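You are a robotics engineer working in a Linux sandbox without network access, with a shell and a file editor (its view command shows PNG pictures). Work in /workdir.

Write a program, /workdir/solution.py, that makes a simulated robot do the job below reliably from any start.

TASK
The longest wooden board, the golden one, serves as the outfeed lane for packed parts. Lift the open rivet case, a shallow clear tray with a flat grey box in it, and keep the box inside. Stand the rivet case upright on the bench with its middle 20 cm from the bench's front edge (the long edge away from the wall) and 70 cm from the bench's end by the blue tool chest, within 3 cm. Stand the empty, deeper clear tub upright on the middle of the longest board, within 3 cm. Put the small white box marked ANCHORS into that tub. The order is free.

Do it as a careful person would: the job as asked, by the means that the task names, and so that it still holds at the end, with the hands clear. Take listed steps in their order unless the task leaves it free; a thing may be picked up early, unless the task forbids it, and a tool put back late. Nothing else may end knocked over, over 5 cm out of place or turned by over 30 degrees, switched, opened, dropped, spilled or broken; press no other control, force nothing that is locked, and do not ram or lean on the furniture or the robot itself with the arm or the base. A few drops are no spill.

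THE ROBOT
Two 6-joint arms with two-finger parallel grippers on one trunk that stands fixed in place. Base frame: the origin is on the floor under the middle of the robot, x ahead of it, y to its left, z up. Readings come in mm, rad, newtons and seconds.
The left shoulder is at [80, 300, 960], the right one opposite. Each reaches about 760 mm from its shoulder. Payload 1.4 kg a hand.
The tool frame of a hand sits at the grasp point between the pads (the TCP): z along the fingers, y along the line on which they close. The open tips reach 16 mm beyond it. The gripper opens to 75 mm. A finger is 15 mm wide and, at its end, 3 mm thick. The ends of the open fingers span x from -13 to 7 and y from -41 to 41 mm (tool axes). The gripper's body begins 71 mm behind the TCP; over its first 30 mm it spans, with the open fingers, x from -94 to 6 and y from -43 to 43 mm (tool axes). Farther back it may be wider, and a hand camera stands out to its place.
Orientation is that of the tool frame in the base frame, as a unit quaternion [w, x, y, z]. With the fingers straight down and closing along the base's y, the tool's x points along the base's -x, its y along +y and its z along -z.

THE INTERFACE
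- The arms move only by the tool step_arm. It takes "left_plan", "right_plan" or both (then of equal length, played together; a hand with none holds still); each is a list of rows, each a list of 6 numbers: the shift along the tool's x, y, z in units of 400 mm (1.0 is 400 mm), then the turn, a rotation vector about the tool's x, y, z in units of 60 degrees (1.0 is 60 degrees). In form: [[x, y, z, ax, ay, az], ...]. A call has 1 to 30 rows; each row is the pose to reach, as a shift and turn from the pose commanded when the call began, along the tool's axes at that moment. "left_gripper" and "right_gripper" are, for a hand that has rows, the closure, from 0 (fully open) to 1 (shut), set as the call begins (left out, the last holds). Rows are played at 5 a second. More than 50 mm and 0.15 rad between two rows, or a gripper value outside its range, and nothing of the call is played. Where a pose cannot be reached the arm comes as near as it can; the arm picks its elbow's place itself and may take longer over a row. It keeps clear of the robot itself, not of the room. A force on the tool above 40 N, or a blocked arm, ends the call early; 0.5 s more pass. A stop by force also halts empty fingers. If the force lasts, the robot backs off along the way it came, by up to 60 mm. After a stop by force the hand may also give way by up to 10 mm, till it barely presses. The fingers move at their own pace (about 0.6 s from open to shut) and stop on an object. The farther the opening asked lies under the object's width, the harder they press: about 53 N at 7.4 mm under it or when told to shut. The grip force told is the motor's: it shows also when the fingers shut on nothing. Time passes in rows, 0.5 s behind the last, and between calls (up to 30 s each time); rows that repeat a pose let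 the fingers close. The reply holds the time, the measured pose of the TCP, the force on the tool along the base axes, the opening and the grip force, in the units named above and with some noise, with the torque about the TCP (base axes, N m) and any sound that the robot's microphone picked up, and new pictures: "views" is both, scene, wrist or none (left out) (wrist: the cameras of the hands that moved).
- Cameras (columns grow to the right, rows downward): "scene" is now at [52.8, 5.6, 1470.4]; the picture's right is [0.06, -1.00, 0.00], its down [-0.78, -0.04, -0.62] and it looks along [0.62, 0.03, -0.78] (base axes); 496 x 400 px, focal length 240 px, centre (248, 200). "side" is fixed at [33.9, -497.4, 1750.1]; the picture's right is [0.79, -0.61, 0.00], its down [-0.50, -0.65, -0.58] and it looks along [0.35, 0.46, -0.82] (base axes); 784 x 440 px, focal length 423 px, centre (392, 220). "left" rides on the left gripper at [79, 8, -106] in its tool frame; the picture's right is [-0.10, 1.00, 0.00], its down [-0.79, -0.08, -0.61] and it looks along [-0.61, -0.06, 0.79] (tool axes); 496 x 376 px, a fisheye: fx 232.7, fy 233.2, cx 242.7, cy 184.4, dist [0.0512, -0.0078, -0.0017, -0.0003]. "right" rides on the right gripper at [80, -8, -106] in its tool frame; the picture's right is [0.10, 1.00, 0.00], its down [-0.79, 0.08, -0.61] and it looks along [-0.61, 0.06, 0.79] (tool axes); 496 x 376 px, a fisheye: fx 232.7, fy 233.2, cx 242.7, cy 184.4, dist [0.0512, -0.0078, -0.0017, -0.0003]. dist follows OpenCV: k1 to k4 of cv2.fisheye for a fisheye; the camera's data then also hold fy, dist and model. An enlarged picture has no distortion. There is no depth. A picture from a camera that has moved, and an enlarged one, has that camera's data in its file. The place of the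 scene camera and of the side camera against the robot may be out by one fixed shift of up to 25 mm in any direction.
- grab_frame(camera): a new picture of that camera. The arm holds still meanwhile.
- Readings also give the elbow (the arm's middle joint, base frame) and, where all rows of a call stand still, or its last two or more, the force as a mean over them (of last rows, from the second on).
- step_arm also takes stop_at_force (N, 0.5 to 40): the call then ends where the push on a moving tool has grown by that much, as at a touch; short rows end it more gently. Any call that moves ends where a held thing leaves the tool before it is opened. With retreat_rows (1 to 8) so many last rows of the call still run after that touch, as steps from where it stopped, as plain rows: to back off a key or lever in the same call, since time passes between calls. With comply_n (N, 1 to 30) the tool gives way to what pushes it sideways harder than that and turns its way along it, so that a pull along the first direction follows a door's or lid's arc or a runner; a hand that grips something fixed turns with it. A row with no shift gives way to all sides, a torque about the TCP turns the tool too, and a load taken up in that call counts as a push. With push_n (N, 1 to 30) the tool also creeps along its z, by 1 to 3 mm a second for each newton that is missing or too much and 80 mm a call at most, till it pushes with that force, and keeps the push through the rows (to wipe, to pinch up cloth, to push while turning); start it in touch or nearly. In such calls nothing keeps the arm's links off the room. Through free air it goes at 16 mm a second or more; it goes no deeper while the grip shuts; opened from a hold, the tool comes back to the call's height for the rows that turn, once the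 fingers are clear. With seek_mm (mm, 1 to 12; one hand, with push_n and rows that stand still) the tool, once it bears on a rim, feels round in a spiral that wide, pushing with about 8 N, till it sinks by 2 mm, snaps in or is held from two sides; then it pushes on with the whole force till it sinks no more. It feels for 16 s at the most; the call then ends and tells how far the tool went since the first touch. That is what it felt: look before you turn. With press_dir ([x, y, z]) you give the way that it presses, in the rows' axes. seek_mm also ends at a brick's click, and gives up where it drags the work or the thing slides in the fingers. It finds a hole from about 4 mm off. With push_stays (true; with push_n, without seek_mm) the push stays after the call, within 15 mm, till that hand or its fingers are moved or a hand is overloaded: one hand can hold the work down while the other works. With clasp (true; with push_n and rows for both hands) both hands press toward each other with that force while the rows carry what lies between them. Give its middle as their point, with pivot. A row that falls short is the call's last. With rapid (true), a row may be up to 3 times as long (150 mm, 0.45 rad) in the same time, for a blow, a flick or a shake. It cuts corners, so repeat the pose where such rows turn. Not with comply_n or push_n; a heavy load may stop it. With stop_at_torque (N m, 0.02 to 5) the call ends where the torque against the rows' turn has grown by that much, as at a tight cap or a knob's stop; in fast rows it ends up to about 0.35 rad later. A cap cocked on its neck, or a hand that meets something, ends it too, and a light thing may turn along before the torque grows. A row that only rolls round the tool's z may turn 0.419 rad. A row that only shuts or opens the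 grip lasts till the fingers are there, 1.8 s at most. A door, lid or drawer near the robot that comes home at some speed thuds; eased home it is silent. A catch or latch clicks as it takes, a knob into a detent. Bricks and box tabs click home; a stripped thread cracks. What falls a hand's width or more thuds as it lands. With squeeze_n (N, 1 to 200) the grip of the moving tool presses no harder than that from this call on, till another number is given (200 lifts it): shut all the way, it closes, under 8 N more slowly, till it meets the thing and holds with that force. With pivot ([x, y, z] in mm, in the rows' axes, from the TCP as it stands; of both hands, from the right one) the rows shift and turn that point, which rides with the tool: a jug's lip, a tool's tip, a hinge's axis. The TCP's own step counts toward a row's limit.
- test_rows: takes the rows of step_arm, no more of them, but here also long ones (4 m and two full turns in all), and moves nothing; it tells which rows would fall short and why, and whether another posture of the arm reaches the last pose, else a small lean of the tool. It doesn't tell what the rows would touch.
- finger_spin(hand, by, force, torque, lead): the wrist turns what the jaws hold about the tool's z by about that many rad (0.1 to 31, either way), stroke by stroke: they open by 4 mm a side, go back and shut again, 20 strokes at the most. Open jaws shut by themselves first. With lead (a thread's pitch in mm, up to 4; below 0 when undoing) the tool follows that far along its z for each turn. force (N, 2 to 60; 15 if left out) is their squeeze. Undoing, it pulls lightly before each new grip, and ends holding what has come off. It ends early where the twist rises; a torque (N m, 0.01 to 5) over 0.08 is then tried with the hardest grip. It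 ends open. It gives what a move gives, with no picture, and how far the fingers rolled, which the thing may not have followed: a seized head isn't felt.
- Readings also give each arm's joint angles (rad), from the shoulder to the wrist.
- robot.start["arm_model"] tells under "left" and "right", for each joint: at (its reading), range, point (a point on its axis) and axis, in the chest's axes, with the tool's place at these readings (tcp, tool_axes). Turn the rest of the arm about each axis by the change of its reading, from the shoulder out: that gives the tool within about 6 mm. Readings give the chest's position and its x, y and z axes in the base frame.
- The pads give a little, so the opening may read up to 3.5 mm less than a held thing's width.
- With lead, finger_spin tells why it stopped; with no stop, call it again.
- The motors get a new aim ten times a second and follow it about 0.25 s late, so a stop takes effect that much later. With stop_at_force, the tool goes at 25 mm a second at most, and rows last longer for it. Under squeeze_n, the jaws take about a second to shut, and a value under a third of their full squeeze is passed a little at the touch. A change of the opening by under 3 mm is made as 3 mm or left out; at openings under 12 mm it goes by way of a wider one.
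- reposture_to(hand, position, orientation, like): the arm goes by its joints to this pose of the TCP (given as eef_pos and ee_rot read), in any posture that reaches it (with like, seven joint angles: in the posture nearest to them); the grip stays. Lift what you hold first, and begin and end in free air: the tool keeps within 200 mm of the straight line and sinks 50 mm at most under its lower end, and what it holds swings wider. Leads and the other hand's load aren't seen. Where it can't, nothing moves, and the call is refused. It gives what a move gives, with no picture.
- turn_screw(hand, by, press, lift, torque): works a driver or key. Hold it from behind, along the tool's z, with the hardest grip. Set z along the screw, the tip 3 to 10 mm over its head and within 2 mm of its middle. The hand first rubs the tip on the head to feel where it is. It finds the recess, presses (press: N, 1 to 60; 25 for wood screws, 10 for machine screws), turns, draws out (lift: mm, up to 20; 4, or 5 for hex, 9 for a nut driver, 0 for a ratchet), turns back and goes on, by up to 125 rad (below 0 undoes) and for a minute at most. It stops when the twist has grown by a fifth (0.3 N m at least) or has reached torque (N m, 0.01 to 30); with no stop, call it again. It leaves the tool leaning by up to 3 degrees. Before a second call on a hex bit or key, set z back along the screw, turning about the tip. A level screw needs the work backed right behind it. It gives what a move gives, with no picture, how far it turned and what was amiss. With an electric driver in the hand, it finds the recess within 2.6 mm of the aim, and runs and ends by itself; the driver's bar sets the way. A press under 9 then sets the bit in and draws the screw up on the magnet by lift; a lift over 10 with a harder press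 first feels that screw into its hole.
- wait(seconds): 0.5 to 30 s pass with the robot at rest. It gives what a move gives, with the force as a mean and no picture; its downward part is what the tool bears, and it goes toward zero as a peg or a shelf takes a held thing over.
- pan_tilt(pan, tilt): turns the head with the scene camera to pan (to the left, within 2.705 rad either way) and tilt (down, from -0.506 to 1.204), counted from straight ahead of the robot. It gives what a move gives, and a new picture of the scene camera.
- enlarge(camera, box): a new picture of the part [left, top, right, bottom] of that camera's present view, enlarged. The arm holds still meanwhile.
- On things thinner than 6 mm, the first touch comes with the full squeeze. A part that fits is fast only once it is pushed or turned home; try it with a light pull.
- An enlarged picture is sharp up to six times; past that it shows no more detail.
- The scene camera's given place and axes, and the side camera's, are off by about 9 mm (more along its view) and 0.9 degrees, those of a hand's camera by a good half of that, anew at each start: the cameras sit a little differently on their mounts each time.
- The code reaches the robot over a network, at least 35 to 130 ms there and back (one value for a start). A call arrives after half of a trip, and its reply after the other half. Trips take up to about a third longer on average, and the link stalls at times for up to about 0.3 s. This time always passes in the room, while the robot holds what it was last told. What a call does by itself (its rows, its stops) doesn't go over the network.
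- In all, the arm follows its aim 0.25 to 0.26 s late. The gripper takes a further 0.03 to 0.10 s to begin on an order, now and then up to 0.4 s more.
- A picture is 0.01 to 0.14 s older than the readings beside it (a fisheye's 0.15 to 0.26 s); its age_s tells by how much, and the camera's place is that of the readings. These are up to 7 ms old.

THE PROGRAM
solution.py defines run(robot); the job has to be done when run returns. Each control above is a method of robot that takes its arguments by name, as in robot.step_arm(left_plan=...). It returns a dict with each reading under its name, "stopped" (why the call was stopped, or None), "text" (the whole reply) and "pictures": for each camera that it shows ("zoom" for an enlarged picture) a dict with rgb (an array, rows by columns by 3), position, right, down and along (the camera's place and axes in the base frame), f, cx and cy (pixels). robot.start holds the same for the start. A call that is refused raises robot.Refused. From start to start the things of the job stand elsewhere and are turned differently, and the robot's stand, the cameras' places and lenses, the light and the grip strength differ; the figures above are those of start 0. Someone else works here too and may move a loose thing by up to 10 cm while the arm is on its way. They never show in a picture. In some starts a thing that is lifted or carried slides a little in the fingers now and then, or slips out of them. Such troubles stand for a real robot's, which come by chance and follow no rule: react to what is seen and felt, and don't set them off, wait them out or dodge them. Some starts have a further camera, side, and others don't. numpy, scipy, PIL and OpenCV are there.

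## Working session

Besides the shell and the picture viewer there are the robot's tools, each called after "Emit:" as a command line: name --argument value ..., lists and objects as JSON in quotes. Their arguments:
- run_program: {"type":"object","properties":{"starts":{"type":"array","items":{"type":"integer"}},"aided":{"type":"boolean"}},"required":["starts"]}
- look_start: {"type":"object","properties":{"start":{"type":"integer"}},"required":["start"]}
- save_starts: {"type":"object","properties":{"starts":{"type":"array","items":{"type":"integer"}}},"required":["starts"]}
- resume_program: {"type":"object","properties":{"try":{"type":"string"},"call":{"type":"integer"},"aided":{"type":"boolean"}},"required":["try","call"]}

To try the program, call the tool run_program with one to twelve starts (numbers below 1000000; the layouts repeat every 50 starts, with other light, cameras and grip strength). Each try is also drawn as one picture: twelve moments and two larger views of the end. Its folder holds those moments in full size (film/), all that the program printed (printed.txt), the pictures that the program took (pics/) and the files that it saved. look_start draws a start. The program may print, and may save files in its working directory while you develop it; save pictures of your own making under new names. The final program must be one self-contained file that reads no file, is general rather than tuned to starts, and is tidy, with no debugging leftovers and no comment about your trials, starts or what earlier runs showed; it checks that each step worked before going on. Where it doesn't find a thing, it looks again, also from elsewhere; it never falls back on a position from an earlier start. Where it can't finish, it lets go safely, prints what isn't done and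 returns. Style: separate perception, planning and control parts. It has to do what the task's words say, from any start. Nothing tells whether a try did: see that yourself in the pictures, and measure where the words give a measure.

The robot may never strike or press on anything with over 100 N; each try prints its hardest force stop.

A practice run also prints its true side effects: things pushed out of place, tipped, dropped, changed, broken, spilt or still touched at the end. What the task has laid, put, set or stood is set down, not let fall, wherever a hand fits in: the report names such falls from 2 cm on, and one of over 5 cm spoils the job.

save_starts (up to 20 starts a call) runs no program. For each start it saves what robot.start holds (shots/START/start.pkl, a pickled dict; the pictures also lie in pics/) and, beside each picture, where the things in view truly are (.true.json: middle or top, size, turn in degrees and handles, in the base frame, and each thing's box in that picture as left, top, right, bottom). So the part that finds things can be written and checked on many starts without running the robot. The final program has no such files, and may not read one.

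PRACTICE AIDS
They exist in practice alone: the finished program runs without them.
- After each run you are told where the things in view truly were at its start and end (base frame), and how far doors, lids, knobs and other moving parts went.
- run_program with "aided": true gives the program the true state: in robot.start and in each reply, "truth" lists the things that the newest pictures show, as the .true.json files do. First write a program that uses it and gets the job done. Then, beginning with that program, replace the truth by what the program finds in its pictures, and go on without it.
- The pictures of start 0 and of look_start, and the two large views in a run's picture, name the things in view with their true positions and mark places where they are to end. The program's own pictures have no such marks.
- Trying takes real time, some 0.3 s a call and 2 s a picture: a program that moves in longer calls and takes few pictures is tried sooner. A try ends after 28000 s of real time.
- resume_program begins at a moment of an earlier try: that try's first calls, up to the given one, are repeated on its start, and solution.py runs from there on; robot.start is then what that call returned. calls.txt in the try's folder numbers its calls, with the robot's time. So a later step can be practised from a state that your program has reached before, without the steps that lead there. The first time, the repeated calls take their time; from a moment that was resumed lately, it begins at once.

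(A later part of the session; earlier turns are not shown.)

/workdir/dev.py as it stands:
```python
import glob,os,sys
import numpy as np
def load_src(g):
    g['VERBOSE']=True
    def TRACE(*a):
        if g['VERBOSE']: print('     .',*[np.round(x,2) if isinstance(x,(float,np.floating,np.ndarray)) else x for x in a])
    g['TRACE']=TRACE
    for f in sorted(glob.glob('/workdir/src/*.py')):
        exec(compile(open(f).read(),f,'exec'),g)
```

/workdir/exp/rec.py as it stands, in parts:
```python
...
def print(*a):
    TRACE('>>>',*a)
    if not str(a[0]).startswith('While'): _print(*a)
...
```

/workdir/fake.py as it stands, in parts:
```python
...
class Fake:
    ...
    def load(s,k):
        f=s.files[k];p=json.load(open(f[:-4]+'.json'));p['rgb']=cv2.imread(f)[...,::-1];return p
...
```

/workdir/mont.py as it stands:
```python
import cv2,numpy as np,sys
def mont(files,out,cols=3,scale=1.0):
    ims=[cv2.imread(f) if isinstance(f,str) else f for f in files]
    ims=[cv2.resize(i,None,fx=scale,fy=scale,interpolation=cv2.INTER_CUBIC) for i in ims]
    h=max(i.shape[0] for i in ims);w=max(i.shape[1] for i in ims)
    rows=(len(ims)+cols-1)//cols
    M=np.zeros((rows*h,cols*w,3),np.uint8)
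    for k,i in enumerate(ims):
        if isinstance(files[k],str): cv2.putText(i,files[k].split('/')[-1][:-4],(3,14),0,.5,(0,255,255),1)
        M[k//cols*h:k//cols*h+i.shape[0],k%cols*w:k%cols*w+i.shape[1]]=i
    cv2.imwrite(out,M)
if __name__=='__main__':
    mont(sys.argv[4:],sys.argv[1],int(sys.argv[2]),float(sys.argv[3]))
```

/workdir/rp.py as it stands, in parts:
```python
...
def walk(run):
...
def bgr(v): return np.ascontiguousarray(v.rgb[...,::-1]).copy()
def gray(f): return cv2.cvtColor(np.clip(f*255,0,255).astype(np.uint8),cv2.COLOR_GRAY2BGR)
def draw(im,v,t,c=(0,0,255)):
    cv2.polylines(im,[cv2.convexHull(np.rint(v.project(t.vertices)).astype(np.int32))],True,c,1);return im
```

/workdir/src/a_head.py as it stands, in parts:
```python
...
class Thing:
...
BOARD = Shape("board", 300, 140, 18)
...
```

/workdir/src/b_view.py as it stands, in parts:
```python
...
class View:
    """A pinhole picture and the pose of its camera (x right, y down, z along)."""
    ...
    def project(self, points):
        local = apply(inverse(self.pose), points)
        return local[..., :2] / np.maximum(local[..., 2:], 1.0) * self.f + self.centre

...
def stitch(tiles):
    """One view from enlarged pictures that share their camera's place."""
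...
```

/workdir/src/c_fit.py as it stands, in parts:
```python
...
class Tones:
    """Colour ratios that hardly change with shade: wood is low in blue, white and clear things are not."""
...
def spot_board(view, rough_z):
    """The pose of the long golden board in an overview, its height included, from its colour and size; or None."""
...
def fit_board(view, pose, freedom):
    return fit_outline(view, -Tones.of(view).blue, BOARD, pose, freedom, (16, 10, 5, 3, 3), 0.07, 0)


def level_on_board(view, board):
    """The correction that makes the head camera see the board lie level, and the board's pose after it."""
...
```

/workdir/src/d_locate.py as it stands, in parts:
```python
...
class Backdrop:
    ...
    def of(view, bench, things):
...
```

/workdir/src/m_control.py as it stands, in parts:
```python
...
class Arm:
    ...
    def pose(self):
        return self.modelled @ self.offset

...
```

```bash
cd /workdir && cat src/a_head.py src/b_view.py src/d_locate.py; ls runs/026_start116/pics | head -30; cat rp.py; cat t41.py
```

```text
"""Moves the rivet case to its spot on the bench, stands the tub on the golden board, and puts the anchors into it.

Perception fits the outlines of the board and the things to pictures, and places each hand camera by the bench's grain.
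Planning picks an arm, a grasp and a low, clear path, by way of a free place where one move will not do.
Control makes one move at a time while it watches the things and the load, and then surveys the bench anew.
"""
import itertools
from contextlib import suppress
from dataclasses import dataclass, replace
from functools import cached_property

import cv2
import numpy as np
from scipy.ndimage import map_coordinates
from scipy.optimize import least_squares
from scipy.spatial.transform import Rotation

# ============================================================================
# Geometry (mm, rad; poses are 4 x 4 matrices)
# ============================================================================


def turn(vector):
    return cv2.Rodrigues(np.asarray(vector, float))[0]


def turn_vector(matrix):
    return Rotation.from_matrix(matrix[:3, :3]).as_rotvec()


def make_pose(rotation=None, position=(0, 0, 0)):
    pose = np.eye(4)
    if rotation is not None:
        pose[:3, :3] = rotation
    pose[:3, 3] = position
    return pose


def flat_pose(x, y, z, yaw):
    return make_pose(turn([0, 0, yaw]), (x, y, z))


def inverse(pose):
    return make_pose(pose[:3, :3].T, -pose[:3, :3].T @ pose[:3, 3])


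def apply(pose, points):
    return np.asarray(points, float) @ pose[:3, :3].T + pose[:3, 3]


def shifted(pose, shift):
    return make_pose(pose[:3, :3], pose[:3, 3] + shift)


def raised(poses, height):
    return make_pose(None, (0, 0, height)) @ np.asarray(poses)


def nudged(pose, step):
    """The pose shifted by step[:3] and turned about its own origin by step[3:]."""
    return make_pose(turn(step[3:]) @ pose[:3, :3], pose[:3, 3] + step[:3])


def difference(target, pose):
    """The step that nudges pose onto target."""
    return np.r_[target[:3, 3] - pose[:3, 3], turn_vector(target[:3, :3] @ pose[:3, :3].T)]


def straight(start, end, step, turn_step=0.07):
    """Poses from start (left out) to end."""
    change = difference(end, start)
    count = max(1, int(np.ceil(norm(change[:3]) / step)), int(np.ceil(norm(change[3:]) / turn_step)))
    return [nudged(start, change * (k + 1) / count) for k in range(count)]


def yaw_of(pose):
    return np.arctan2(pose[1, 0], pose[0, 0])


def norm(vector):
    return float(np.linalg.norm(vector))


def lattice(low, high, spacing):
    """Points that fill a box."""
    return np.array(list(itertools.product(*(np.linspace(a, b, int(np.ceil((b - a) / spacing)) + 1)
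                                             for a, b in zip(low, high)))))


@dataclass(frozen=True)
class Shape:
    """An upright prism; its frame sits in the middle of its foot, x along its length."""
    name: str
    length: float
    width: float
    height: float
    radius: float = 0.0
    wall: float = 0.0

    @property
    def half(self):
        return np.array([self.length, self.width]) / 2

    def outline(self):
        half = self.half - self.radius
        arc = np.linspace(0, np.pi / 2, 3) if self.radius else [0.0]
        return np.array([half * sign + self.radius * np.array([np.cos(k * np.pi / 2 + a), np.sin(k * np.pi / 2 + a)])
                         for k, sign in enumerate([(1, 1), (-1, 1), (-1, -1), (1, -1)]) for a in arc])

    def vertices(self):
        return np.array([[x, y, z] for z in (0, self.height) for x, y in self.outline()])


def skin_points(shape):
    points = lattice((*-shape.half, 0), (*shape.half, shape.height), 14)
    return points[(points[:, 2] == 0) | np.any(np.abs(points[:, :2]) == shape.half, 1)]


@dataclass(eq=False)
class Thing:
    shape: Shape
    pose: np.ndarray

    @property
    def vertices(self):
        return apply(self.pose, self.shape.vertices())

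    @property
    def top(self):
        return np.split(self.vertices, 2)[1]

    @property
    def middle(self):
        return apply(self.pose, [0, 0, self.shape.height / 2])

    @property
    def leans(self):
        return self.pose[2, 2] < 0.998

    def spans(self, points, margin=0.0):
        """Whether the points lie over the footprint."""
        return np.all(np.abs(apply(inverse(self.pose), points)[..., :2]) < self.shape.half + margin, -1)

    def overlaps(self, other):
        """Whether the middle of one lies over the other."""
        return bool(self.spans(other.middle) or other.spans(self.middle))

    def holds(self, other):
        """Whether the other lies on this one's floor."""
        lowest = apply(inverse(self.pose), other.vertices)[:, 2].min()
        return bool(self.spans(other.middle) and lowest < self.shape.wall + 6)


BOARD = Shape("board", 300, 140, 18)
CASE = Shape("rivet case", 130, 70, 25, 4, 4)
RIVETS = Shape("box of rivets", 106, 46, 16)
TUB = Shape("tub", 90, 80, 52, 4, 4)
BOX = Shape("box of anchors", 66, 56, 40)
BOX_ON_A_SIDE = (Shape(BOX.name, 66, 40, 56), Shape(BOX.name, 56, 40, 66))
CASE_FROM_FRONT, CASE_FROM_END = 200.0, 700.0
ROUGH_BENCH_HEIGHT = 920.0
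WITHIN_REACH = (250, -650), (1000, 650)

FINGER_TIP = np.array([6.0, 1.65, 15.5])
FINGER_SECTIONS = ((16, -9, 2.5), (-14, -32, 6.5), (-35, -48, 15), (-71, -94, 30))
FULL_OPENING = 75.0


def finger_corners(opening):
    """Corners of the cross-sections of both fingers in the tool frame: finger, section, corner, axis."""
    return np.array([[[[x, side * (opening / 2 + y), z] for x in (back, 7) for y in (0, thick)]
                      for z, back, thick in FINGER_SECTIONS] for side in (1, -1)], float)


# ============================================================================
# Perception
# ============================================================================


@dataclass
class View:
    """A pinhole picture and the pose of its camera (x right, y down, z along)."""
    rgb: np.ndarray
    pose: np.ndarray
    f: float
    centre: np.ndarray
    valid: np.ndarray

    @staticmethod
    def of(picture):
        axes = np.array([picture["right"], picture["down"], picture["along"]], float).T
        rgb = np.ascontiguousarray(picture["rgb"])
        return View(rgb, make_pose(Rotation.from_matrix(axes).as_matrix(), picture["position"]), picture["f"],
                    np.array([picture["cx"], picture["cy"]]) - 0.5, np.ones(rgb.shape[:2], np.uint8))

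    @property
    def size(self):
        return self.rgb.shape[1::-1]

    @property
    def lens(self):
        return np.array([[self.f, 0, self.centre[0]], [0, self.f, self.centre[1]], [0, 0, 1]])

    def project(self, points):
        local = apply(inverse(self.pose), points)
        return local[..., :2] / np.maximum(local[..., 2:], 1.0) * self.f + self.centre

    def rays(self, pixels):
        flat = (np.asarray(pixels, float) - self.centre) / self.f
        return np.concatenate([flat, np.ones_like(flat[..., :1])], -1) @ self.pose[:3, :3].T

    def on_plane(self, pixels, z):
        rays = self.rays(pixels)
        return self.pose[:3, 3] + rays * (z - self.pose[2, 3]) / np.minimum(rays[..., 2:], -1e-3)

    def ground(self, z):
        """Where every pixel's ray meets a level plane."""
        return self.on_plane(np.dstack(np.meshgrid(*map(np.arange, self.size))), z)


def sample(image, pixels):
    """A one-channel image at any array of pixels; 0 outside it."""
    return map_coordinates(image, np.moveaxis(pixels[..., ::-1], -1, 0), order=1)


def blur(image, sigma):
    return cv2.GaussianBlur(image, (0, 0), sigma)


def cover(view, points, grow=0):
    """The pixels inside the convex hull of the points, grown or shrunk by some pixels."""
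    mask = np.zeros(view.valid.shape, np.uint8)
    local = apply(inverse(view.pose), np.reshape(points, (-1, 3)))
    ahead, behind = local[local[:, 2] > 5], local[local[:, 2] <= 5]
    if len(ahead):
        cuts = [a + (b - a) * (a[2] - 5) / (a[2] - b[2]) for a in ahead for b in behind]
        pixels = view.project(apply(view.pose, np.vstack([ahead, *cuts])))
        cv2.fillConvexPoly(mask, cv2.convexHull(np.rint(pixels * 4).astype(np.int32)), 1, shift=2)
    if grow:
        disc = cv2.getStructuringElement(cv2.MORPH_ELLIPSE, (2 * abs(grow) + 1,) * 2)
        mask = cv2.dilate(mask, disc) if grow > 0 else cv2.erode(mask, disc)
    return mask > 0


def stitch(tiles):
    """One view from enlarged pictures that share their camera's place."""
    f = float(np.median([tile.f for tile in tiles]))
    whole = replace(tiles[0], f=f, centre=np.zeros(2))
    corners = np.vstack([whole.project(tile.pose[:3, 3] + 500 * tile.rays([(0, 0), tile.size])) for tile in tiles])
    whole.centre = -np.floor(corners.min(0))
    width, height = np.ceil(corners.max(0) + whole.centre).astype(int)
    total, weight = np.zeros((height, width, 3), np.float32), np.zeros((height, width), np.float32)
    for tile in tiles:
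        warp = whole.lens @ whole.pose[:3, :3].T @ tile.pose[:3, :3] @ np.linalg.inv(tile.lens)
        inner = cv2.distanceTransform(np.pad(tile.valid[1:-1, 1:-1], 1), cv2.DIST_L2, 3)
        share = cv2.warpPerspective(inner ** 2, warp, (width, height))
        total += share[..., None] * cv2.warpPerspective(tile.rgb, warp, (width, height), flags=cv2.INTER_CUBIC,
                                                        borderMode=cv2.BORDER_REPLICATE)
        weight += share
    whole.rgb = (total / np.maximum(weight, 1e-6)[..., None] + 0.5).astype(np.uint8)
    whole.valid = (weight > 0.5).astype(np.uint8)
    return whole


@dataclass
class Backdrop:
    """What a view shows of the wood.

    strip: the pixels that look onto the working strip; benchlike: those of the bench's colour; bare: of these,
    the ones clear of all known things;
    grey: from 0 on bare bench or board to 1 where a white, grey or clear thing stands before them."""
    tones: Tones
    strip: np.ndarray
    benchlike: np.ndarray
    bare: np.ndarray
    grey: np.ndarray

    @cached_property
    def whiteness(self):
        """The brightness (log) in blue, with print smoothed over."""
        return cv2.morphologyEx(self.tones.light + self.tones.blue, cv2.MORPH_CLOSE, np.ones((7, 7), np.uint8))

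    @staticmethod
    def of(view, bench, things):
        tones, points = Tones.of(view, 0.7), view.ground(bench.z)
        depth, seen = bench.depth(points), view.valid > 0
        near = np.linalg.norm(points - bench.board.pose[:3, 3], axis=-1) < 800
        board = cover(view, bench.board.vertices, -1)
        strip = seen & (board | (near & (depth > -8) & (depth < bench.strip)))
        free = seen & near & (depth > 4)
        for thing in [bench.board, *things]:
            free &= ~cover(view, thing.vertices, 3)
        wooden = free & strip & (tones.blue < -0.1)
        blue, green = -0.32, -0.26
        if wooden.sum() > 300:
            blue, green = np.median(tones.blue[wooden]), np.median(tones.green[wooden])
        benchlike = (np.abs(blur(tones.blue, 1.5) - blue) < 0.08) & (np.abs(blur(tones.green, 1.5) - green) < 0.1)
        golden = tones.blue[board & seen & (tones.blue < blue - 0.08)]
        wood = np.where(board, np.percentile(golden, 65) if len(golden) > 200 else blue - 0.18, blue).astype(np.float32)
        grey = np.clip((tones.blue - blur(wood, 0.7)) / (0.04 + 0.2 * np.abs(wood)), 0, 1)
        return Backdrop(tones, strip, benchlike, benchlike & free, grey)


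class SpeckleMap:
    """The grain of the bare bench top, by which a hand camera tells where it truly is."""
    SCALE = 0.8
    HALF = 16

    def __init__(self, z, low, high):
        self.z, self.low, self.high = z, np.asarray(low, float), np.asarray(high, float)
        self.grain = self.known = None

    def charted(self, view, backdrop):
        """The fine grain in a view, with the shade taken out."""
        chart = Chart(view, flat_pose(0, 0, self.z, 0), self.low, self.high, self.SCALE)
        bare = chart.draw(backdrop.bare.astype(np.float32)) > 0.9
        mask = cv2.erode(bare.astype(np.uint8), np.ones((5, 5), np.uint8))
        light, weight = chart.draw(backdrop.tones.light), mask.astype(np.float32)
        fine, broad = (blur(light * weight, sigma) / np.maximum(blur(weight, sigma), 1e-3) for sigma in (0.9, 5.0))
        return chart, (fine - broad) * weight, mask > 0

    def add(self, view, backdrop):
        _, grain, mask = self.charted(view, backdrop)
        if self.grain is not None:
            grain, mask = np.where(self.known, self.grain, grain), self.known | mask
        self.grain, self.known = grain, mask

    def share_known(self, points):
        """For each row of points, how many lie on bench that was seen bare."""
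        return sample(self.known.astype(np.float32), (points[..., :2] - self.low) / self.SCALE).mean(-1)

    def matches(self, view, backdrop, reach):
        """Pixels of the view and the bench points that look like them."""
        chart, grain, mask = self.charted(view, backdrop)
        half, reach = self.HALF, int(reach / self.SCALE)
        size = (2 * half + 1,) * 2
        filled = cv2.boxFilter((mask & self.known).astype(np.float32), -1, size, borderType=cv2.BORDER_CONSTANT)
        distance = np.linalg.norm(chart.points[::half, ::half] - view.pose[:3, 3], axis=-1)
        coarseness = distance ** 2 / (view.f * max(view.pose[2, 3] - self.z, 1))
        rows, columns = np.nonzero((filled[::half, ::half] > 0.7) & (coarseness < 5))
        order = np.argsort(coarseness[rows, columns])[:480]
        order = order[::max(1, len(order) // (80 if reach > 20 else 240))]
        padded = np.pad(self.grain, reach + half)
        pixels, points = [], []
        for row, column in zip(rows[order] * half, columns[order] * half):
            patch = grain[max(row - half, 0):row + half + 1, max(column - half, 0):column + half + 1]
            if patch.shape != size:
                continue
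            window = padded[row:row + 2 * (reach + half) + 1, column:column + 2 * (reach + half) + 1]
            energy = np.abs(cv2.matchTemplate(window ** 2, np.ones_like(patch), cv2.TM_CCORR))
            score = cv2.matchTemplate(window, patch, cv2.TM_CCORR) / (np.sqrt(energy + 0.05) * norm(patch) + 1e-9)
            _, best, _, (u, v) = cv2.minMaxLoc(score)
            if best < 0.35 or min(u, v) == 0 or max(u, v) == 2 * reach:
                continue
            fine = [0.5 * (a - b) / min(a - 2 * best + b, -1e-6)
                    for a, b in (score[v, [u - 1, u + 1]], score[[v - 1, v + 1], u])]
            pixels.append(chart.pixels[row, column])
            points.append(chart.points[row, column] + np.r_[(np.array([u, v]) + fine - reach) * self.SCALE, 0])
        return np.reshape(pixels, (-1, 2)).astype(float), np.reshape(points, (-1, 3))

    def resect(self, view, pixels, points, slack, doubt):
        """The camera pose that most matches agree with, and how many do."""
        if len(pixels) < 10:
            return view.pose, 0
        flat = view.on_plane(pixels, self.z)[:, :2]
        _, agree = cv2.findHomography(flat, points[:, :2], cv2.RANSAC, slack, maxIters=5000, confidence=0.999)
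        if agree is None or agree.sum() < 8:
            return view.pose, 0
        agree = agree.ravel() > 0

        def misses(values):
            moved = replace(view, pose=nudged(view.pose, values * doubt))
            return np.r_[(moved.project(points[agree]) - pixels[agree]).ravel(), values]

        result = least_squares(misses, np.zeros(6), loss="soft_l1", f_scale=0.7)
        close = np.hypot(*result.fun[:-6].reshape(-1, 2).T) < 2 * slack
        return nudged(view.pose, result.x * doubt), int(close.sum())

    def locate(self, view, backdrop, likely_near):
        """The true pose of a camera that is thought to be at view.pose, or None."""
        searches = list(itertools.product((45,) if likely_near else (45, 80), (0, -12, 12, -24, 24)))
        for reach, lift in [(20, 0)] * likely_near + searches:
            doubt = reach * np.array([0.3, 0.3, 0.3, 0.0015, 0.0015, 0.0015])
            trial = replace(view, pose=shifted(view.pose, [0, 0, lift]))
            for span, slack in ((reach, 2.0), (7, 1.2), (3, 0.8)):
                pose, count = self.resect(trial, *self.matches(trial, backdrop, span), slack, doubt)
                trial = replace(trial, pose=pose)
                if count < 8:
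                    break
            TRACE('locate', lift, count)
            if count >= 20:
                return trial.pose
        return None
000_left.json
000_left.png
000_right.json
000_right.png
000_scene.json
000_scene.png
000_side.json
000_side.png
007_scene.json
007_scene.png
008_zoom.json
008_zoom.png
009_zoom.json
009_zoom.png
010_zoom.json
010_zoom.png
011_zoom.json
011_zoom.png
012_scene.json
012_scene.png
013_scene.json
013_scene.png
014_zoom.json
014_zoom.png
015_zoom.json
015_zoom.png
016_zoom.json
016_zoom.png
017_zoom.json
017_zoom.png
"""replay helper: yields state at each note"""
import dev,lg,sys,time
from mont import mont
dev.load_src(globals())
np.set_printoptions(precision=2,suppress=True,linewidth=250,sign=' ')
SH={s.name:s for s in (CASE,TUB,BOX,RIVETS)}
def shape_of(name,h):
    return SH[name] if SH[name].height==h else [s for s in BOX_ON_A_SIDE if s.height==h][0]
class S: pass
def walk(run):
    L=lg.load(run);st=S();st.n=0;st.truth={};st.tiles=[];st.things={};st.bench=None
    for e in L[0:]:
        st.e=e;st.tag=e[0]
        if not e[0].startswith('note'):
            st.n+=e[0]!='start'
            for t in e[2].get('truth') or []: st.truth[t['name']]=t
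            if e[0]=='enlarge':
                st.pic=e[2]['pictures']['zoom']
                if e[1]['camera']=='scene': st.tiles.append(st.pic)
            if e[0]=='pan_tilt': st.scene=e[2]['pictures']['scene'];st.tiles=[]
        elif e[0]=='note:survey':
            k=e[1];st.things={n:Thing(shape_of(n,h),p) for n,(h,p) in k['things'].items()}
            st.bench=Bench(k['front'],None,None,Thing(BOARD,k['board']));st.hmount=k.get('mount',np.eye(4))
        elif e[0]=='note:look':
            k=st.lk=e[1]
            st.view=replace(without_hand(replace(View.of(st.pic),pose=k['mount']),k['opening']),pose=k['pose'])
            st.held=k['held'] and Thing(st.things[k['held'][0]].shape,k['held'][1])
            st.all=list((Planner.after(st.things,st.held.shape.name,st.held.pose) if st.held else st.things).values())
        yield st
def headview(st,pic=None):
    v=View.of(pic or st.scene);return replace(v,pose=v.pose@st.hmount)
def scanview(st): return stitch([headview(st,p) for p in st.tiles])
def bgr(v): return np.ascontiguousarray(v.rgb[...,::-1]).copy()
def gray(f): return cv2.cvtColor(np.clip(f*255,0,255).astype(np.uint8),cv2.COLOR_GRAY2BGR)
def draw(im,v,t,c=(0,0,255)):
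    cv2.polylines(im,[cv2.convexHull(np.rint(v.project(t.vertices)).astype(np.int32))],True,c,1);return im
from rp import *
import rp,pickle;rp.VERBOSE=False
D=pickle.load(open('boards.pkl','rb'))
for k,(sc,tiles,c) in sorted(D.items()):
    ov=View.of(sc);v=stitch([View.of(p) for p in tiles]);b=spot_board(ov,920)
    if b is None: print(k,None);continue
    cor,f=level_on_board(v,b)
    print(k,np.rint(b[:3,3]-c+[0,0,9]).astype(int),'sup %.2f lean %.1f'%(f.support,np.degrees(norm(turn_vector(cor)))),np.rint(f.pose[:3,3]-c+[0,0,9]).astype(int))
```

```bash
cd /workdir && cat > t60.py <<'E'
from rp import *
import rp;rp.VERBOSE=True
run='026_start116'
for st in walk(run):
    if st.tag=='pan_tilt' and not hasattr(st,'ov'): st.ov=st.scene;print(st.truth.keys())
    if st.n==9 and st.tag=='enlarge':
        v=stitch([View.of(p) for p in st.tiles]);ov=View.of(st.ov);break
print({k:t for k,t in st.truth.items()})
b=spot_board(ov,920);print(b)
im=cv2.resize(bgr(ov),None,fx=3,fy=3,interpolation=cv2.INTER_CUBIC)
cv2.polylines(im,[cv2.convexHull(np.rint(ov.project(Thing(BOARD,b).vertices)*3+1).astype(np.int32))],True,(0,0,255),1)
cv2.imwrite('/tmp/a.png',im[300:800,600:1450])
f=fit_board(v,b,[60,60,60,.06,.06,.3])
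im=draw(bgr(v),v,Thing(BOARD,f.pose));print(im.shape,f)
cv2.imwrite('/tmp/b.png',im)
cv2.imwrite('/tmp/c.png',gray(-Tones.of(v).blue*1.3))
E
OMP_NUM_THREADS=1 python3 t60.py
```

```text
dict_keys(['rivet case', 'bench wing top', 'wall anchor tub', 'oak sign board', 'box of anchors', 'box of rivets'])
{'rivet case': {'name': 'rivet case', 'centre': [640.0, -140.0, 950.0], 'size': [70.0, 130.0, 25.0], 'yaw': -90.0, 'tilt': 0, 'foot_top_z': [938.0, 963.0]}, 'bench wing top': {'name': 'bench wing top', 'top': [920.0, 130.0, 920.0], 'size': [1200.0, 900.0], 'yaw': -90.0}, 'wall anchor tub': {'name': 'wall anchor tub', 'centre': [484.0, -152.0, 946.0], 'size': [90.0, 80.0, 52.0], 'yaw': 110.0, 'tilt': 0, 'foot_top_z': [920.0, 972.0]}, 'oak sign board': {'name': 'oak sign board', 'centre': [640.0, -180.0, 929.0], 'size': [300.0, 140.0, 18.0], 'yaw': -90.0, 'tilt': 0, 'foot_top_z': [920.0, 938.0]}, 'box of anchors': {'name': 'box of anchors', 'centre': [467.0, 41.0, 940.0], 'size': [66.0, 56.0, 40.0], 'yaw': -73.0, 'tilt': 0, 'foot_top_z': [920.0, 960.0]}, 'box of rivets': {'name': 'box of rivets', 'centre': [640.0, -140.0, 950.0], 'size': [46.0, 106.0, 16.0], 'yaw': -90.0, 'tilt': 0, 'foot_top_z': [942.0, 958.0]}}
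     . spot 0.9 0.52 0.61 944.81
     . spot 0.95 0.5 0.48 964.1
     . spot 1.0 0.55 0.57 945.0
     . spot 1.05 0.56 0.64 946.94
     . spot 1.1 0.53 0.64 948.26
[[   1.      0.06    0.    712.9 ]
 [  -0.06    1.      0.   -283.76]
 [   0.      0.      1.    946.94]
 [   0.      0.      0.      1.  ]]
(514, 927, 3) Fit(pose=array([[   1.  ,    0.05,    0.02,  734.48],
       [  -0.05,    1.  ,    0.04, -301.5 ],
       [  -0.02,   -0.04,    1.  ,  919.57],
       [   0.  ,    0.  ,    0.  ,    1.  ]]), support=0.47345132743362833, seen=1.0)
```

View /tmp/a.png

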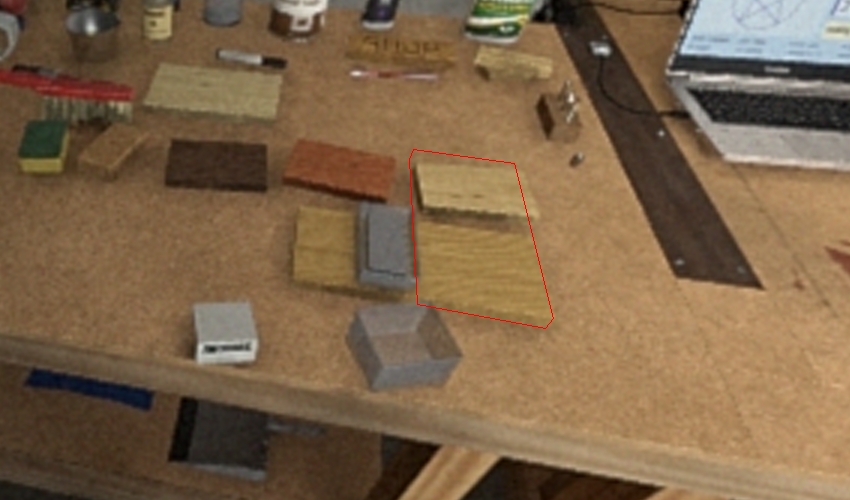

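View /tmp/b.png

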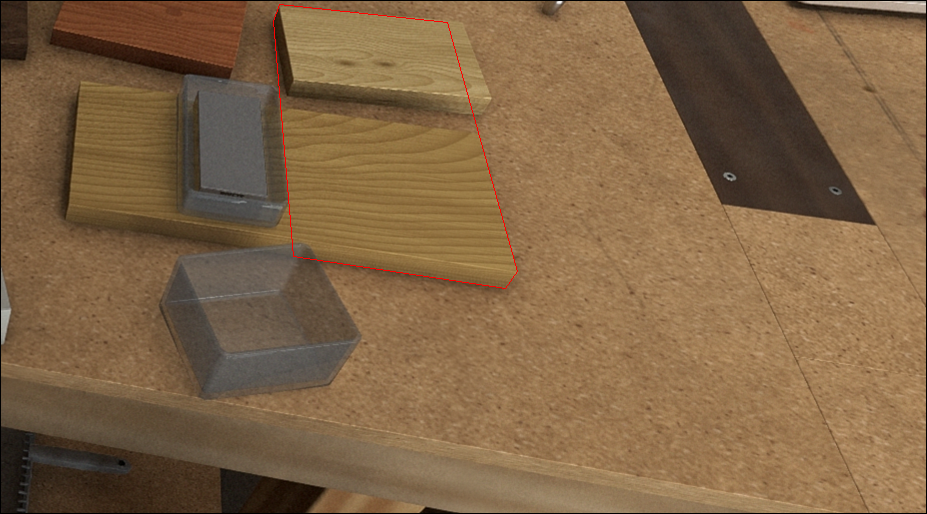

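View /tmp/c.png

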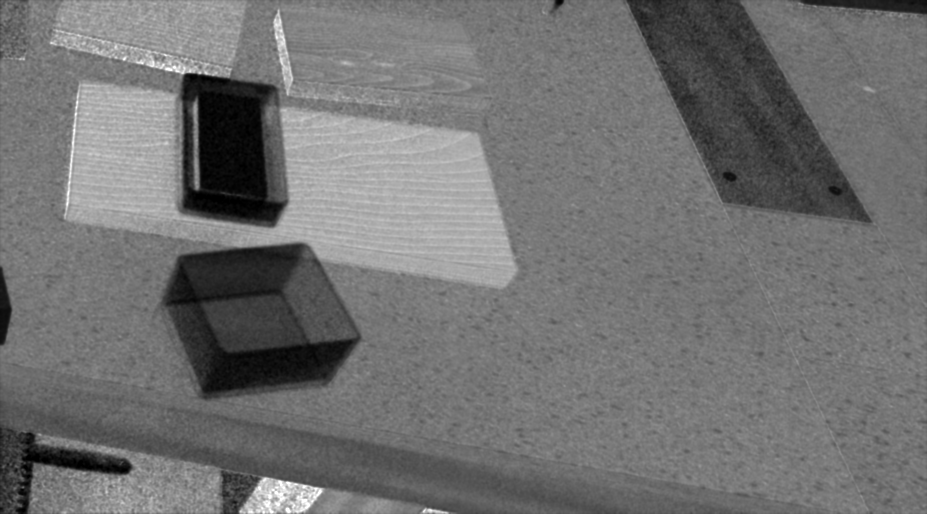

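```bash
cd /workdir && ls shots | tr '\n' ' '; echo; ls runs | tr '\n' ' '; echo; grep -l boards.pkl *.py; cat t40.py 2>/dev/null; cat lg.py; cat dev.py; nproc
```

```text
0 1 10 11 12 13 14 15 16 17 18 19 2 3 37 4 5 6 7 8 9 
002_start1 003_start0 003_start2 004_start1 004_start10 004_start11 004_start13 004_start17 004_start3 004_start4 004_start5 004_start6 004_start8 005_start0 005_start15 006_start15 007_start0 007_start15 008_start1 008_start2 008_start3 008_start4 008_start5 008_start6 009_start1 009_start12 009_start14 009_start7 009_start8 009_start9 010_start1 010_start10 010_start12 010_start13 010_start14 010_start7 011_start11 011_start13 011_start16 011_start17 011_start18 011_start19 011_start8 011_start9 012_start1 012_start13 012_start16 012_start19 012_start8 012_start9 013_start0 013_start10 013_start12 013_start14 013_start15 013_start17 013_start2 013_start3 013_start5 013_start7 014_start0 014_start15 014_start4 014_start6 015_start20 015_start21 015_start22 015_start23 015_start24 015_start25 015_start26 015_start27 015_start28 015_start29 016_start23 017_start23 018_start15 018_start17 018_start23 018_start24 018_start26 018_start5 018_start7 019_start50 019_start51 019_start54 019_start55 019_start56 019_start58 019_start59 019_start61 019_start63 019_start66 019_start68 019_start69 020_start100 020_start14 020_start19 020_start50 020_start55 020_start58 021_start108 021_start58 021_start70 021_start71 021_start72 021_start73 021_start74 021_start75 021_start76 021_start77 021_start78 021_start79 022_start101 022_start102 022_start103 022_start104 022_start105 022_start106 022_start107 022_start109 022_start110 022_start111 022_start112 022_start113 023_start30 023_start31 023_start32 023_start33 023_start34 023_start35 023_start36 023_start37 023_start38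 023_start39 025_start0 025_start1 025_start13 025_start19 025_start37 025_start58 026_start114 026_start115 026_start116 026_start117 026_start118 026_start119 026_start120 026_start121 026_start122 026_start123 026_start37 026_start87 
t40.py
t41.py
t42.py
t43.py
t48.py
from rp import *
import glob,os,pickle
out=pickle.load(open('boards.pkl','rb')) if os.path.exists('boards.pkl') else {}
for d in sorted(glob.glob('runs/*/log.pkl'),reverse=True):
    run=d.split('/')[1];k=int(run.split('start')[1])
    if k in out or run<'008': continue
    L=[e for e in lg.load(run) if not e[0].startswith('note')]
    i=[n for n,e in enumerate(L) if e[0]=='pan_tilt'][0];tiles=[]
    for e in L[i+1:]:
        if e[0]!='enlarge': break
        tiles.append(e[2]['pictures']['zoom'])
    tb=[t for e in L[:i+8] for t in e[2].get('truth') or [] if t['name']=='oak sign board'][0]
    out[k]=(L[i][2]['pictures']['scene'],tiles,tb['centre'])
pickle.dump(out,open('boards.pkl','wb'));print(sorted(out))
import pickle,cv2,numpy as np
def load(d): return pickle.load(open(f'runs/{d}/log.pkl','rb'))
def bgr(e,c='zoom'): return np.ascontiguousarray(e[3]['pictures'][c]['rgb'][...,::-1])
import glob,os,sys
import numpy as np
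def load_src(g):
    g['VERBOSE']=True
    def TRACE(*a):
        if g['VERBOSE']: print('     .',*[np.round(x,2) if isinstance(x,(float,np.floating,np.ndarray)) else x for x in a])
    g['TRACE']=TRACE
    for f in sorted(glob.glob('/workdir/src/*.py')):
        exec(compile(open(f).read(),f,'exec'),g)
2
```

```bash
cd /workdir && cat src/m_control.py; grep -h " level " runs/02[1-6]*/trace.txt | awk '{print $3}' | sort -n | tr '\n' ' '; echo; grep -h "  board " runs/02[1-6]*/trace.txt | awk '{print $3}' | sort -n | uniq -c | tr '\n' ' '
```

```text
# ============================================================================
# Control
# ============================================================================


class Trouble(Exception):
    """A step did not go as planned; the job goes on from a fresh look at the bench."""


class Head:
    """The head camera, with the error of its mount taken out once that is known."""
    TILT = 0.85

    def __init__(self, robot):
        self.robot, self.mount, self.frame = robot, np.eye(4), None

    def view_of(self, picture):
        view = View.of(picture)
        return replace(view, pose=view.pose @ self.mount)

    def look(self, pan):
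        self.frame = View.of(self.robot.pan_tilt(pan=pan, tilt=self.TILT)["pictures"]["scene"])
        return replace(self.frame, pose=self.frame.pose @ self.mount)

    def correct(self, correction):
        pose = self.frame.pose @ self.mount
        self.mount = self.mount @ inverse(pose) @ correction @ pose

    def scan(self, outline, f):
        """A stitched view, of focal length f, of the convex patch round these points."""
        patch = cv2.convexHull(self.frame.project(outline).astype(np.float32))
        size = np.array(self.frame.size, float)
        low, high = np.clip(patch[:, 0].min(0), 0, size), np.clip(patch[:, 0].max(0), 0, size)
        tile = np.rint(size * self.frame.f / f)
        counts = np.maximum(np.ceil((high - low - 3) / (tile - 3)), 1).astype(int)
        starts = [np.linspace(a, b - span, n) if n > 1 else [(a + b - span) / 2]
                  for a, b, span, n in zip(low, high, tile, counts)]
        tiles = []
        for corner in itertools.product(*starts):
            corner = np.rint(np.clip(corner, 0, size - tile))
            square = (corner + tile * [[0, 0], [1, 0], [1, 1], [0, 1]]).astype(np.float32)
            if cv2.intersectConvexConvex(patch, square)[0] > 0.03 * min(tile.prod(), cv2.contourArea(patch)):
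                box = [int(v) for v in (*corner, *(corner + tile))]
                tiles.append(self.view_of(self.robot.enlarge(camera="scene", box=box)["pictures"]["zoom"]))
        return stitch(tiles)


class Arm:
    """Moves one hand in the bench's frame, making up for joint friction and for what its readings are off by.

    The hand truly is at stand @ forward(readings + zero) @ offset; all three are learnt from sightings."""
    SLACK = np.radians([0.23, 0.6, 0.46, 0.3, 0.29, 0.32])
    SHOULDER_LIFT = np.array([0, -0.22, 0, 0, 0, 0])
    DOUBT = np.r_[20, 20, 20, np.radians([0.3, 0.3, 0.3, 1, 0.5, 0.6, 2, 1.5, 2])]
    SCATTER = np.r_[1, 1, 1, np.radians([0.25] * 3)]
    LEANS = np.linspace(-0.2, 0.2, 81)
    WIDE, TIPS = [63, 0, 423, 240], [123, 110, 363, 230]

    def __init__(self, robot, side):
        self.robot, self.side = robot, side
        self.kinematics = Kinematics(robot.start, side)
        self.reply = robot.start
        self.command = self.measured
        self.sag = np.zeros(6)
        self.stand, self.zero, self.offset = np.eye(4), np.zeros(6), np.eye(4)
        self.sightings, self.mount, self.mounts_seen = [], None, []

    @property
    def measured(self):
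        w, x, y, z = self.reply[self.side + "_ee_rot"]
        return make_pose(Rotation.from_quat([x, y, z, w]).as_matrix(), self.reply[self.side + "_eef_pos"])

    @property
    def modelled(self):
        return self.stand @ self.kinematics.forward(self.angles + self.zero)

    @property
    def pose(self):
        return self.modelled @ self.offset

    @property
    def opening(self):
        return self.reply[self.side + "_grip_width"]

    @property
    def squeezes(self):
        """Whether the fingers press on something between them."""
        return self.opening > 0.6 and self.reply[self.side + "_grasp_force"] > 10

    @property
    def angles(self):
        return self.kinematics.solve([self.measured])[0][0]

    def solve(self, poses):
        return self.kinematics.solve(inverse(self.stand) @ np.asarray(poses) @ inverse(self.offset), self.zero)

    def anchor(self, true_pose):
        offset = inverse(self.modelled) @ true_pose
        self.offset = make_pose(turn(turn_vector(offset)), offset[:3, 3])

    def learn(self, true_pose):
        """Takes in where the hand truly is now."""
        self.sightings = self.sightings[-24:] + [(self.angles, true_pose)]
        pivot = make_pose(None, true_pose[:3, 3])

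        def unpack(values):
            return nudged(pivot, (values * self.DOUBT)[:6]) @ inverse(pivot), (values * self.DOUBT)[6:]

        def misses(values):
            stand, zero = unpack(values)
            errors = [difference(pose, stand @ self.kinematics.forward(angles + zero))
                      for angles, pose in self.sightings]
            return np.r_[values, (errors / self.SCATTER).ravel()]

        self.stand, self.zero = unpack(least_squares(misses, np.zeros(12), max_nfev=4).x)
        self.anchor(true_pose)

    def picture(self, box):
        """An enlarged picture of the hand camera, posed in the tool frame."""
        view = View.of(self.robot.enlarge(camera=self.side, box=box)["pictures"]["zoom"])
        return replace(view, pose=inverse(self.measured) @ view.pose if self.mount is None else self.mount)

    def calibrate_camera(self):
        """Looks at the fingertips; the camera's mount is known once two such looks agree."""
        mount = camera_mount(self.picture(self.TIPS), self.opening)
        if mount is not None:
            if any(norm(difference(mount, other)[:3]) < 1 for other in self.mounts_seen):
                self.mount = mount
            self.mounts_seen.append(mount)

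    def play(self, commands, **options):
        """Sends commanded poses as rows."""
        rows = []
        for before, command in zip([self.command] + commands, commands):
            rows += straight(before, command, 45, 0.14)
        for first in range(0, len(rows), 30):
            part = rows[first:first + 30]
            steps = [inverse(self.command) @ command for command in part]
            plan = [[*(step[:3, 3] / 400).tolist(), *(turn_vector(step) / np.radians(60)).tolist()] for step in steps]
            try:
                self.reply = self.robot.step_arm(**{self.side + "_plan": plan}, **options)
            except self.robot.Refused as refusal:
                raise Trouble(f"the {self.side} arm refused a move: {refusal}") from None
            self.command = part[-1]
            if self.reply["stopped"] or "out of reach" in self.reply["text"]:
                self.command = self.measured
                raise Trouble((self.reply["stopped"] or f"out of the {self.side} arm's reach").split(";")[0])

    def follow(self, path, free=True, **options):
        """Plays joint positions, each joint led by its slack; after a free move the sag is estimated anew."""
        now = self.angles
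        senses, commands = np.zeros(6), []
        for k, angles in enumerate(path):
            ahead = path[min(k + 3, len(path) - 1)] - (path[k - 1] if k else now)
            senses = np.where(np.abs(ahead) > np.radians(0.05), np.sign(ahead), senses)
            commands.append(self.kinematics.forward(angles + self.sag + senses * self.SLACK))
        self.play(commands + commands[-1:] * 2, **options)
        if free:
            self.sag += 0.25 * np.clip(path[-1] - self.angles, -2 * self.SLACK, 2 * self.SLACK)

    def angles_for(self, pose):
        """Joint readings for a pose; where that is just out of reach, the hand leans as little as it takes."""
        angles, room = self.solve(pose @ [make_pose(turn([0, lean, 0])) for lean in self.LEANS])
        best = np.argmin(np.abs(self.LEANS) + 4 * np.maximum(-room, 0) + (room < -0.03))
        if room[best] < -0.03:
            raise Trouble(f"the {self.side} arm cannot reach along its way")
        if abs(self.LEANS[best]) > 0.005: TRACE('leaned', self.LEANS[best])
        return angles[best]

    def glide(self, *targets, step=12, free=True):
        """Goes straight from target to target, by this many mm a row."""
        legs = zip((self.pose, *targets), targets)
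        self.follow([self.angles_for(pose) for start, end in legs for pose in straight(start, end, step)], free)

    def miss(self, target):
        """How far the hand is from a target: along the fingers' heading, across them, and above it."""
        across, error = target[:3, 1], self.pose[:3, 3] - target[:3, 3]
        return np.array([error @ np.cross(across, [0, 0, 1]), error @ across, error[2]])

    def settle(self, target, within):
        for _ in range(8):
            if np.all(np.abs(self.miss(target)) <= within):
                break
            self.glide(target, step=4)

    def lower(self, target):
        """Goes down gently, the last of the way in small steps; tells how far above the target the hand has stopped."""
        for aim in (3, 0, -2):
            self.glide(raised(target, aim), step=5, free=False)
            if not 2.5 < self.miss(target)[2] < 12:
                break
        TRACE('lower', aim, self.miss(target))
        return self.miss(target)[2]

    def lift(self, height):
        target = raised(self.pose, height)
        self.glide(target, step=6)
        self.settle(target, (8, 8, 5))

    def swing(self, *stops, **options):
        """Goes by the joints from stop to stop."""
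        path = []
        for start, end in zip((self.angles, *stops), stops):
            count = int(np.ceil(np.abs(end - start).max() / 0.06)) + 1
            shares = (1 - np.cos(np.pi * np.arange(1, count + 1) / count)) / 2
            path += [start + share * (end - start) for share in shares]
        self.follow(path, **options)

    def closure(self, opening):
        return {self.side + "_gripper": float(np.clip(1 - opening / FULL_OPENING, 0, 1))}

    def grip(self, opening):
        self.play([self.command] * 5, **self.closure(opening))

    def come_to(self, target, opening):
        """From the side, and last from above."""
        angles = self.solve([target])[0][0]
        self.swing(angles + self.SHOULDER_LIFT, angles, **self.closure(opening))

    def stow(self, *by_way_of):
        """Out to the side, where the head camera has the bench in full view."""
        sign = 1 if self.side == "left" else -1
        spot = self.kinematics.base * [1, 1, 0] + [100, sign * 250, ROUGH_BENCH_HEIGHT + 160]
        self.swing(*by_way_of, self.kinematics.solve([hand_pose(spot, sign * 1.2, 0.44)])[0][0])

    def withdraw(self):
        """Up and away; higher up, if something stops the arm."""
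        try:
            self.stow(self.angles + self.SHOULDER_LIFT)
        except Trouble:
            self.stow(self.angles + 1.5 * self.SHOULDER_LIFT)

    def rise(self):
        """From the starting pose to above the bench's level, leaning the hand as far as that takes."""
        for tilt in (0.3, 0.45, 0.6):
            target = hand_pose([*self.pose[:2, 3] - [20, 0], ROUGH_BENCH_HEIGHT + 140], 0, tilt)
            if self.solve(straight(self.pose, target, 20))[1].min() > 0:
                break
        self.glide(target, step=25)
0.47 0.65 0.67 0.67 0.67 0.67 0.68 0.68 0.73 0.74 0.74 0.74 0.75 0.75 0.76 0.76 0.77 0.78 0.78 0.79 0.8 0.8 0.81 0.81 0.81 0.82 0.82 0.82 0.82 0.82 0.83 0.83 0.83 0.84 0.85 0.86 0.86 0.87 0.88 0.89 0.89 0.9 
      1 0.24       1 0.29       1 0.33       1 0.36       2 0.37       1 0.38       1 0.41       1 0.42       3 0.43       2 0.45       2 0.46       1 0.47       1 0.48       1 0.65       3 0.67       2 0.68       1 0.69       1 0.7       1 0.71       1 0.72       6 0.73       4 0.74       6 0.75       9 0.76       3 0.77       6 0.78       9 0.79      10 0.8       3 0.81      10 0.82      11 0.83      10 0.84      19 0.85       9 0.86      13 0.87      12 0.88      10 0.89      13 0.9       9 0.91       3 0.93       3 0.94       2 0.95       2 0.96 
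```

```bash
cd /workdir && cp -r src old/src7 && OMP_NUM_THREADS=1 python3 t40.py; ls runs/023_start30 runs/015_start20/pics | head -40; cat t42.py t43.py t48.py
```

```text
[0, 1, 2, 3, 4, 5, 6, 7, 8, 9, 10, 11, 12, 13, 14, 15, 16, 17, 18, 19, 23, 24, 26, 37, 50, 51, 54, 55, 56, 58, 59, 61, 63, 66, 68, 69, 70, 71, 72, 73, 74, 75, 76, 77, 78, 79, 87, 100, 101, 102, 103, 104, 105, 106, 107, 108, 109, 110, 111, 112, 113, 114, 115, 116, 117, 118, 119, 120, 121, 122, 123]
runs/015_start20/pics:
000_left.json
000_left.png
000_right.json
000_right.png
000_scene.json
000_scene.png
000_side.json
000_side.png
007_scene.json
007_scene.png
008_zoom.json
008_zoom.png
009_zoom.json
009_zoom.png
010_zoom.json
010_zoom.png
011_zoom.json
011_zoom.png
012_scene.json
012_scene.png
013_scene.json
013_scene.png
014_zoom.json
014_zoom.png
015_zoom.json
015_zoom.png
016_zoom.json
016_zoom.png
017_zoom.json
017_zoom.png
018_zoom.json
018_zoom.png
019_zoom.json
019_zoom.png
023_zoom.json
023_zoom.png
024_zoom.json
024_zoom.png
030_zoom.json
from rp import *
import rp,pickle
LOG=[];rp.TRACE=lambda *a:LOG.append(a)
D=pickle.load(open('boards.pkl','rb'))
for k,(sc,tiles,c) in sorted(D.items()):
    LOG.clear();ov=View.of(sc);t0=time.time();b=spot_board(ov,920)
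    print(k,' | '.join('%.2f %.2f %+4.0f'%(a[2],a[3],a[4]-920) for a in LOG),'->',b is not None and round(b[2,3]-920),'%.1fs'%(time.time()-t0))
from rp import *
import rp,pickle
D=pickle.load(open('boards.pkl','rb'));ims=[]
for k,(sc,tiles,c) in sorted(D.items()):
    v=View.of(sc);t=Tones.of(v,0.6);chart=Chart(v,flat_pose(0,0,930,0),(250,-650),(1000,650),5)
    blue,green=chart.draw(t.blue),chart.draw(t.green);wood=chart.valid&(blue<-0.12)&(green<-0.05)
    m=(np.abs(chart.points[...,0]-c[0])<40)&(chart.points[...,1]-c[1]<-40)&(chart.points[...,1]-c[1]>-115)
    rgb=chart.draw(v.rgb)
    print(k,'wood b %.2f g %.2f  board db %.2f dg %.2f  red %d sat %.2f'%(np.median(blue[wood]),np.median(green[wood]),np.median(blue[m])-np.median(blue[wood]),np.median(green[m])-np.median(green[wood]),np.median(rgb[wood][:,0]),(rgb[wood][:,0]>250).mean()),end='\n' if len(ims)%2 else '   ||  ')
    golden=np.clip((np.median(blue[wood])-blue-0.04)/0.1,0,1)*(green>np.median(green[wood])-0.06)*chart.valid
    ims.append((k,np.hstack([rgb[...,::-1],gray(golden)])))
cv2.imwrite('view/pm.png',cv2.resize(np.hstack([i for k,i in ims if k in(58,55)]),None,fx=1.5,fy=1.5))
from rp import *
import rp,pickle,glob
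D=pickle.load(open('boards.pkl','rb'))
# add the other pans of run 020
extra={}
for run in ('020_start58','020_start19','020_start55','020_start100','019_start58'):
    L=lg.load(run);c=None
    for tag,kw,r in L:
        for t in r.get('truth') or []:
            if 'board' in t['name'] and abs(max(t['size'][:2])-300)<2 and c is None: c=np.array(t.get('middle',t.get('top')))
    k=int(run.split('start')[1]);c=D[k][2] if k in D else D[k%50][2]
    seen=set()
    for tag,kw,r in L:
        if tag=='pan_tilt' and round(kw['pan'],2) not in seen and kw['pan'] in Job.PANS:
            seen.add(round(kw['pan'],2));extra[run,kw['pan']]=(r['pictures']['scene'],None,c)
pickle.dump({**{(str(k),0.2):v for k,v in D.items()},**extra},open('boards2.pkl','wb'));print(list(extra))
```

```bash
cd /workdir && cat fake.py | head -40; cat > t61.py <<'E'
from rp import *
import rp,pickle,glob,json,os
rp.VERBOSE=False
D=pickle.load(open('boards.pkl','rb'))
def pic(p):
    d=json.load(open(p[:-4]+'.json'));d['rgb']=cv2.imread(p)[...,::-1].copy();return d
for d in sorted(glob.glob('runs/015_*')+glob.glob('runs/023_*')):
    k=int(d.split('start')[1])
    if k in D: continue
    fs=sorted(glob.glob(d+'/pics/*.png'));i=[n for n,f in enumerate(fs) if f.endswith('scene.png') and '/000_' not in f][0];tiles=[]
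    for f in fs[i+1:]:
        if not f.endswith('zoom.png'): break
        tiles.append(pic(f))
    sc=pic(fs[i]);v=stitch([View.of(p) for p in tiles]);b=spot_board(View.of(sc),920);cor,f=level_on_board(v,b)
    print(k,len(tiles),f.support,f.pose[:3,3]);D[k]=(sc,tiles,f.pose[:3,3]+[0,0,9])
pickle.dump(D,open('boards.pkl','wb'))
E
OMP_NUM_THREADS=1 python3 t61.py
```

```text
"""replay the pictures of an unaided run through the current sources"""
import dev,sys,glob,json,pickle,os
dev.load_src(globals())
np.set_printoptions(precision=2,suppress=True,linewidth=200)
def NOTE(*a,**k): pass
def SAY(m): print('>>>',m.thing.shape.name,m.arm.side,round(m.cost,1))
class Done(BaseException): pass
class Fake:
    class Refused(Exception): pass
    def __init__(s,run,ref):
        log=pickle.load(open(f'runs/{ref}/log.pkl','rb'));s.start=log[0][2];s.state={k:v for k,v in s.start.items() if k not in('pictures','truth')}
        s.mounts={};last=s.start
        for tag,kw,r in log:
            if tag=='step_arm': last=r
            if tag=='enlarge' and kw['camera']!='scene':
                s.mounts[kw['camera'],tuple(kw['box'])]=inverse(s.pose_of(last,kw['camera']))@View.of(r['pictures']['zoom']).pose
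        s.files=[f for f in sorted(glob.glob(f'runs/{run}/pics/*.png')) if not os.path.basename(f).startswith('000')];s.k=0
        s.cmd={side:s.pose_of(s.start,side) for side in('left','right')};s.width=None
    @staticmethod
    def pose_of(r,side):
        w,x,y,z=r[side+'_ee_rot'];return make_pose(Rotation.from_quat([x,y,z,w]).as_matrix(),r[side+'_eef_pos'])
    def put(s,side,p):
        x,y,z,w=Rotation.from_matrix(p[:3,:3]).as_quat();s.state[side+'_ee_rot']=[w,x,y,z];s.state[side+'_eef_pos']=list(p[:3,3])
    def load(s,k):
        f=s.files[k];p=json.load(open(f[:-4]+'.json'));p['rgb']=cv2.imread(f)[...,::-1];return p
    def pic(s,kind):
        if s.k>=len(s.files) or kind not in s.files[s.k]: print('DIVERGED at',s.files[s.k:s.k+1]);raise Done()
        s.k+=1;s.name=os.path.basename(s.files[s.k-1]);return s.load(s.k-1)
    def pan_tilt(s,**k): return {'pictures':{'scene':s.pic('scene')}}
    def enlarge(s,camera,box):
        p=s.pic('zoom')
        if camera!='scene':
            if VERBOSE: print(s.name)
            s.put(camera,View.of(p).pose@inverse(s.mounts[camera,tuple(box)]));[a for a in s.job.arms if a.side==camera][0].reply=dict(s.state)
        return {'pictures':{'zoom':p}}
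    def step_arm(s,**k):
        side='left' if 'left_plan' in k else 'right';row=np.array(k[side+'_plan'][-1])
        s.cmd[side]=s.cmd[side]@make_pose(turn(row[3:]*np.radians(60)),row[:3]*400);s.put(side,s.cmd[side])
        arm=[a for a in s.job.arms if a.side==side][0]
        s.put(side,arm.kinematics.forward(arm.kinematics.solve([s.cmd[side]])[0][0]-arm.sag))
20 4 0.7782426778242678 [ 579.39 -121.21  924.2 ]
21 4 0.7074235807860262 [ 658.29 -108.93  915.54]
22 4 0.7172995780590717 [579.58 -56.5  914.05]
25 4 0.8220338983050848 [ 622.54 -204.97  919.17]
27 6 0.7804878048780488 [ 529.97 -127.58  927.47]
28 6 0.8713692946058091 [ 586.25 -186.73  918.92]
29 4 0.7824267782426778 [ 598.65 -208.04  908.19]
30 4 0.7887931034482759 [ 643.42 -134.93  914.71]
31 4 0.8 [602.7  -74.04 915.2 ]
32 4 0.8197424892703863 [ 608.48 -100.73  904.15]
33 6 0.7966804979253111 [ 588.71 -197.76  927.02]
34 4 0.7848101265822784 [ 597.88 -169.    908.4 ]
35 4 0.7758620689655172 [ 651.96 -158.85  916.2 ]
36 4 0.7627118644067796 [ 622.35 -168.89  922.57]
38 4 0.5301204819277109 [ 547.22 -284.4   906.1 ]
39 4 0.8151260504201681 [ 592.62 -146.26  929.37]
```

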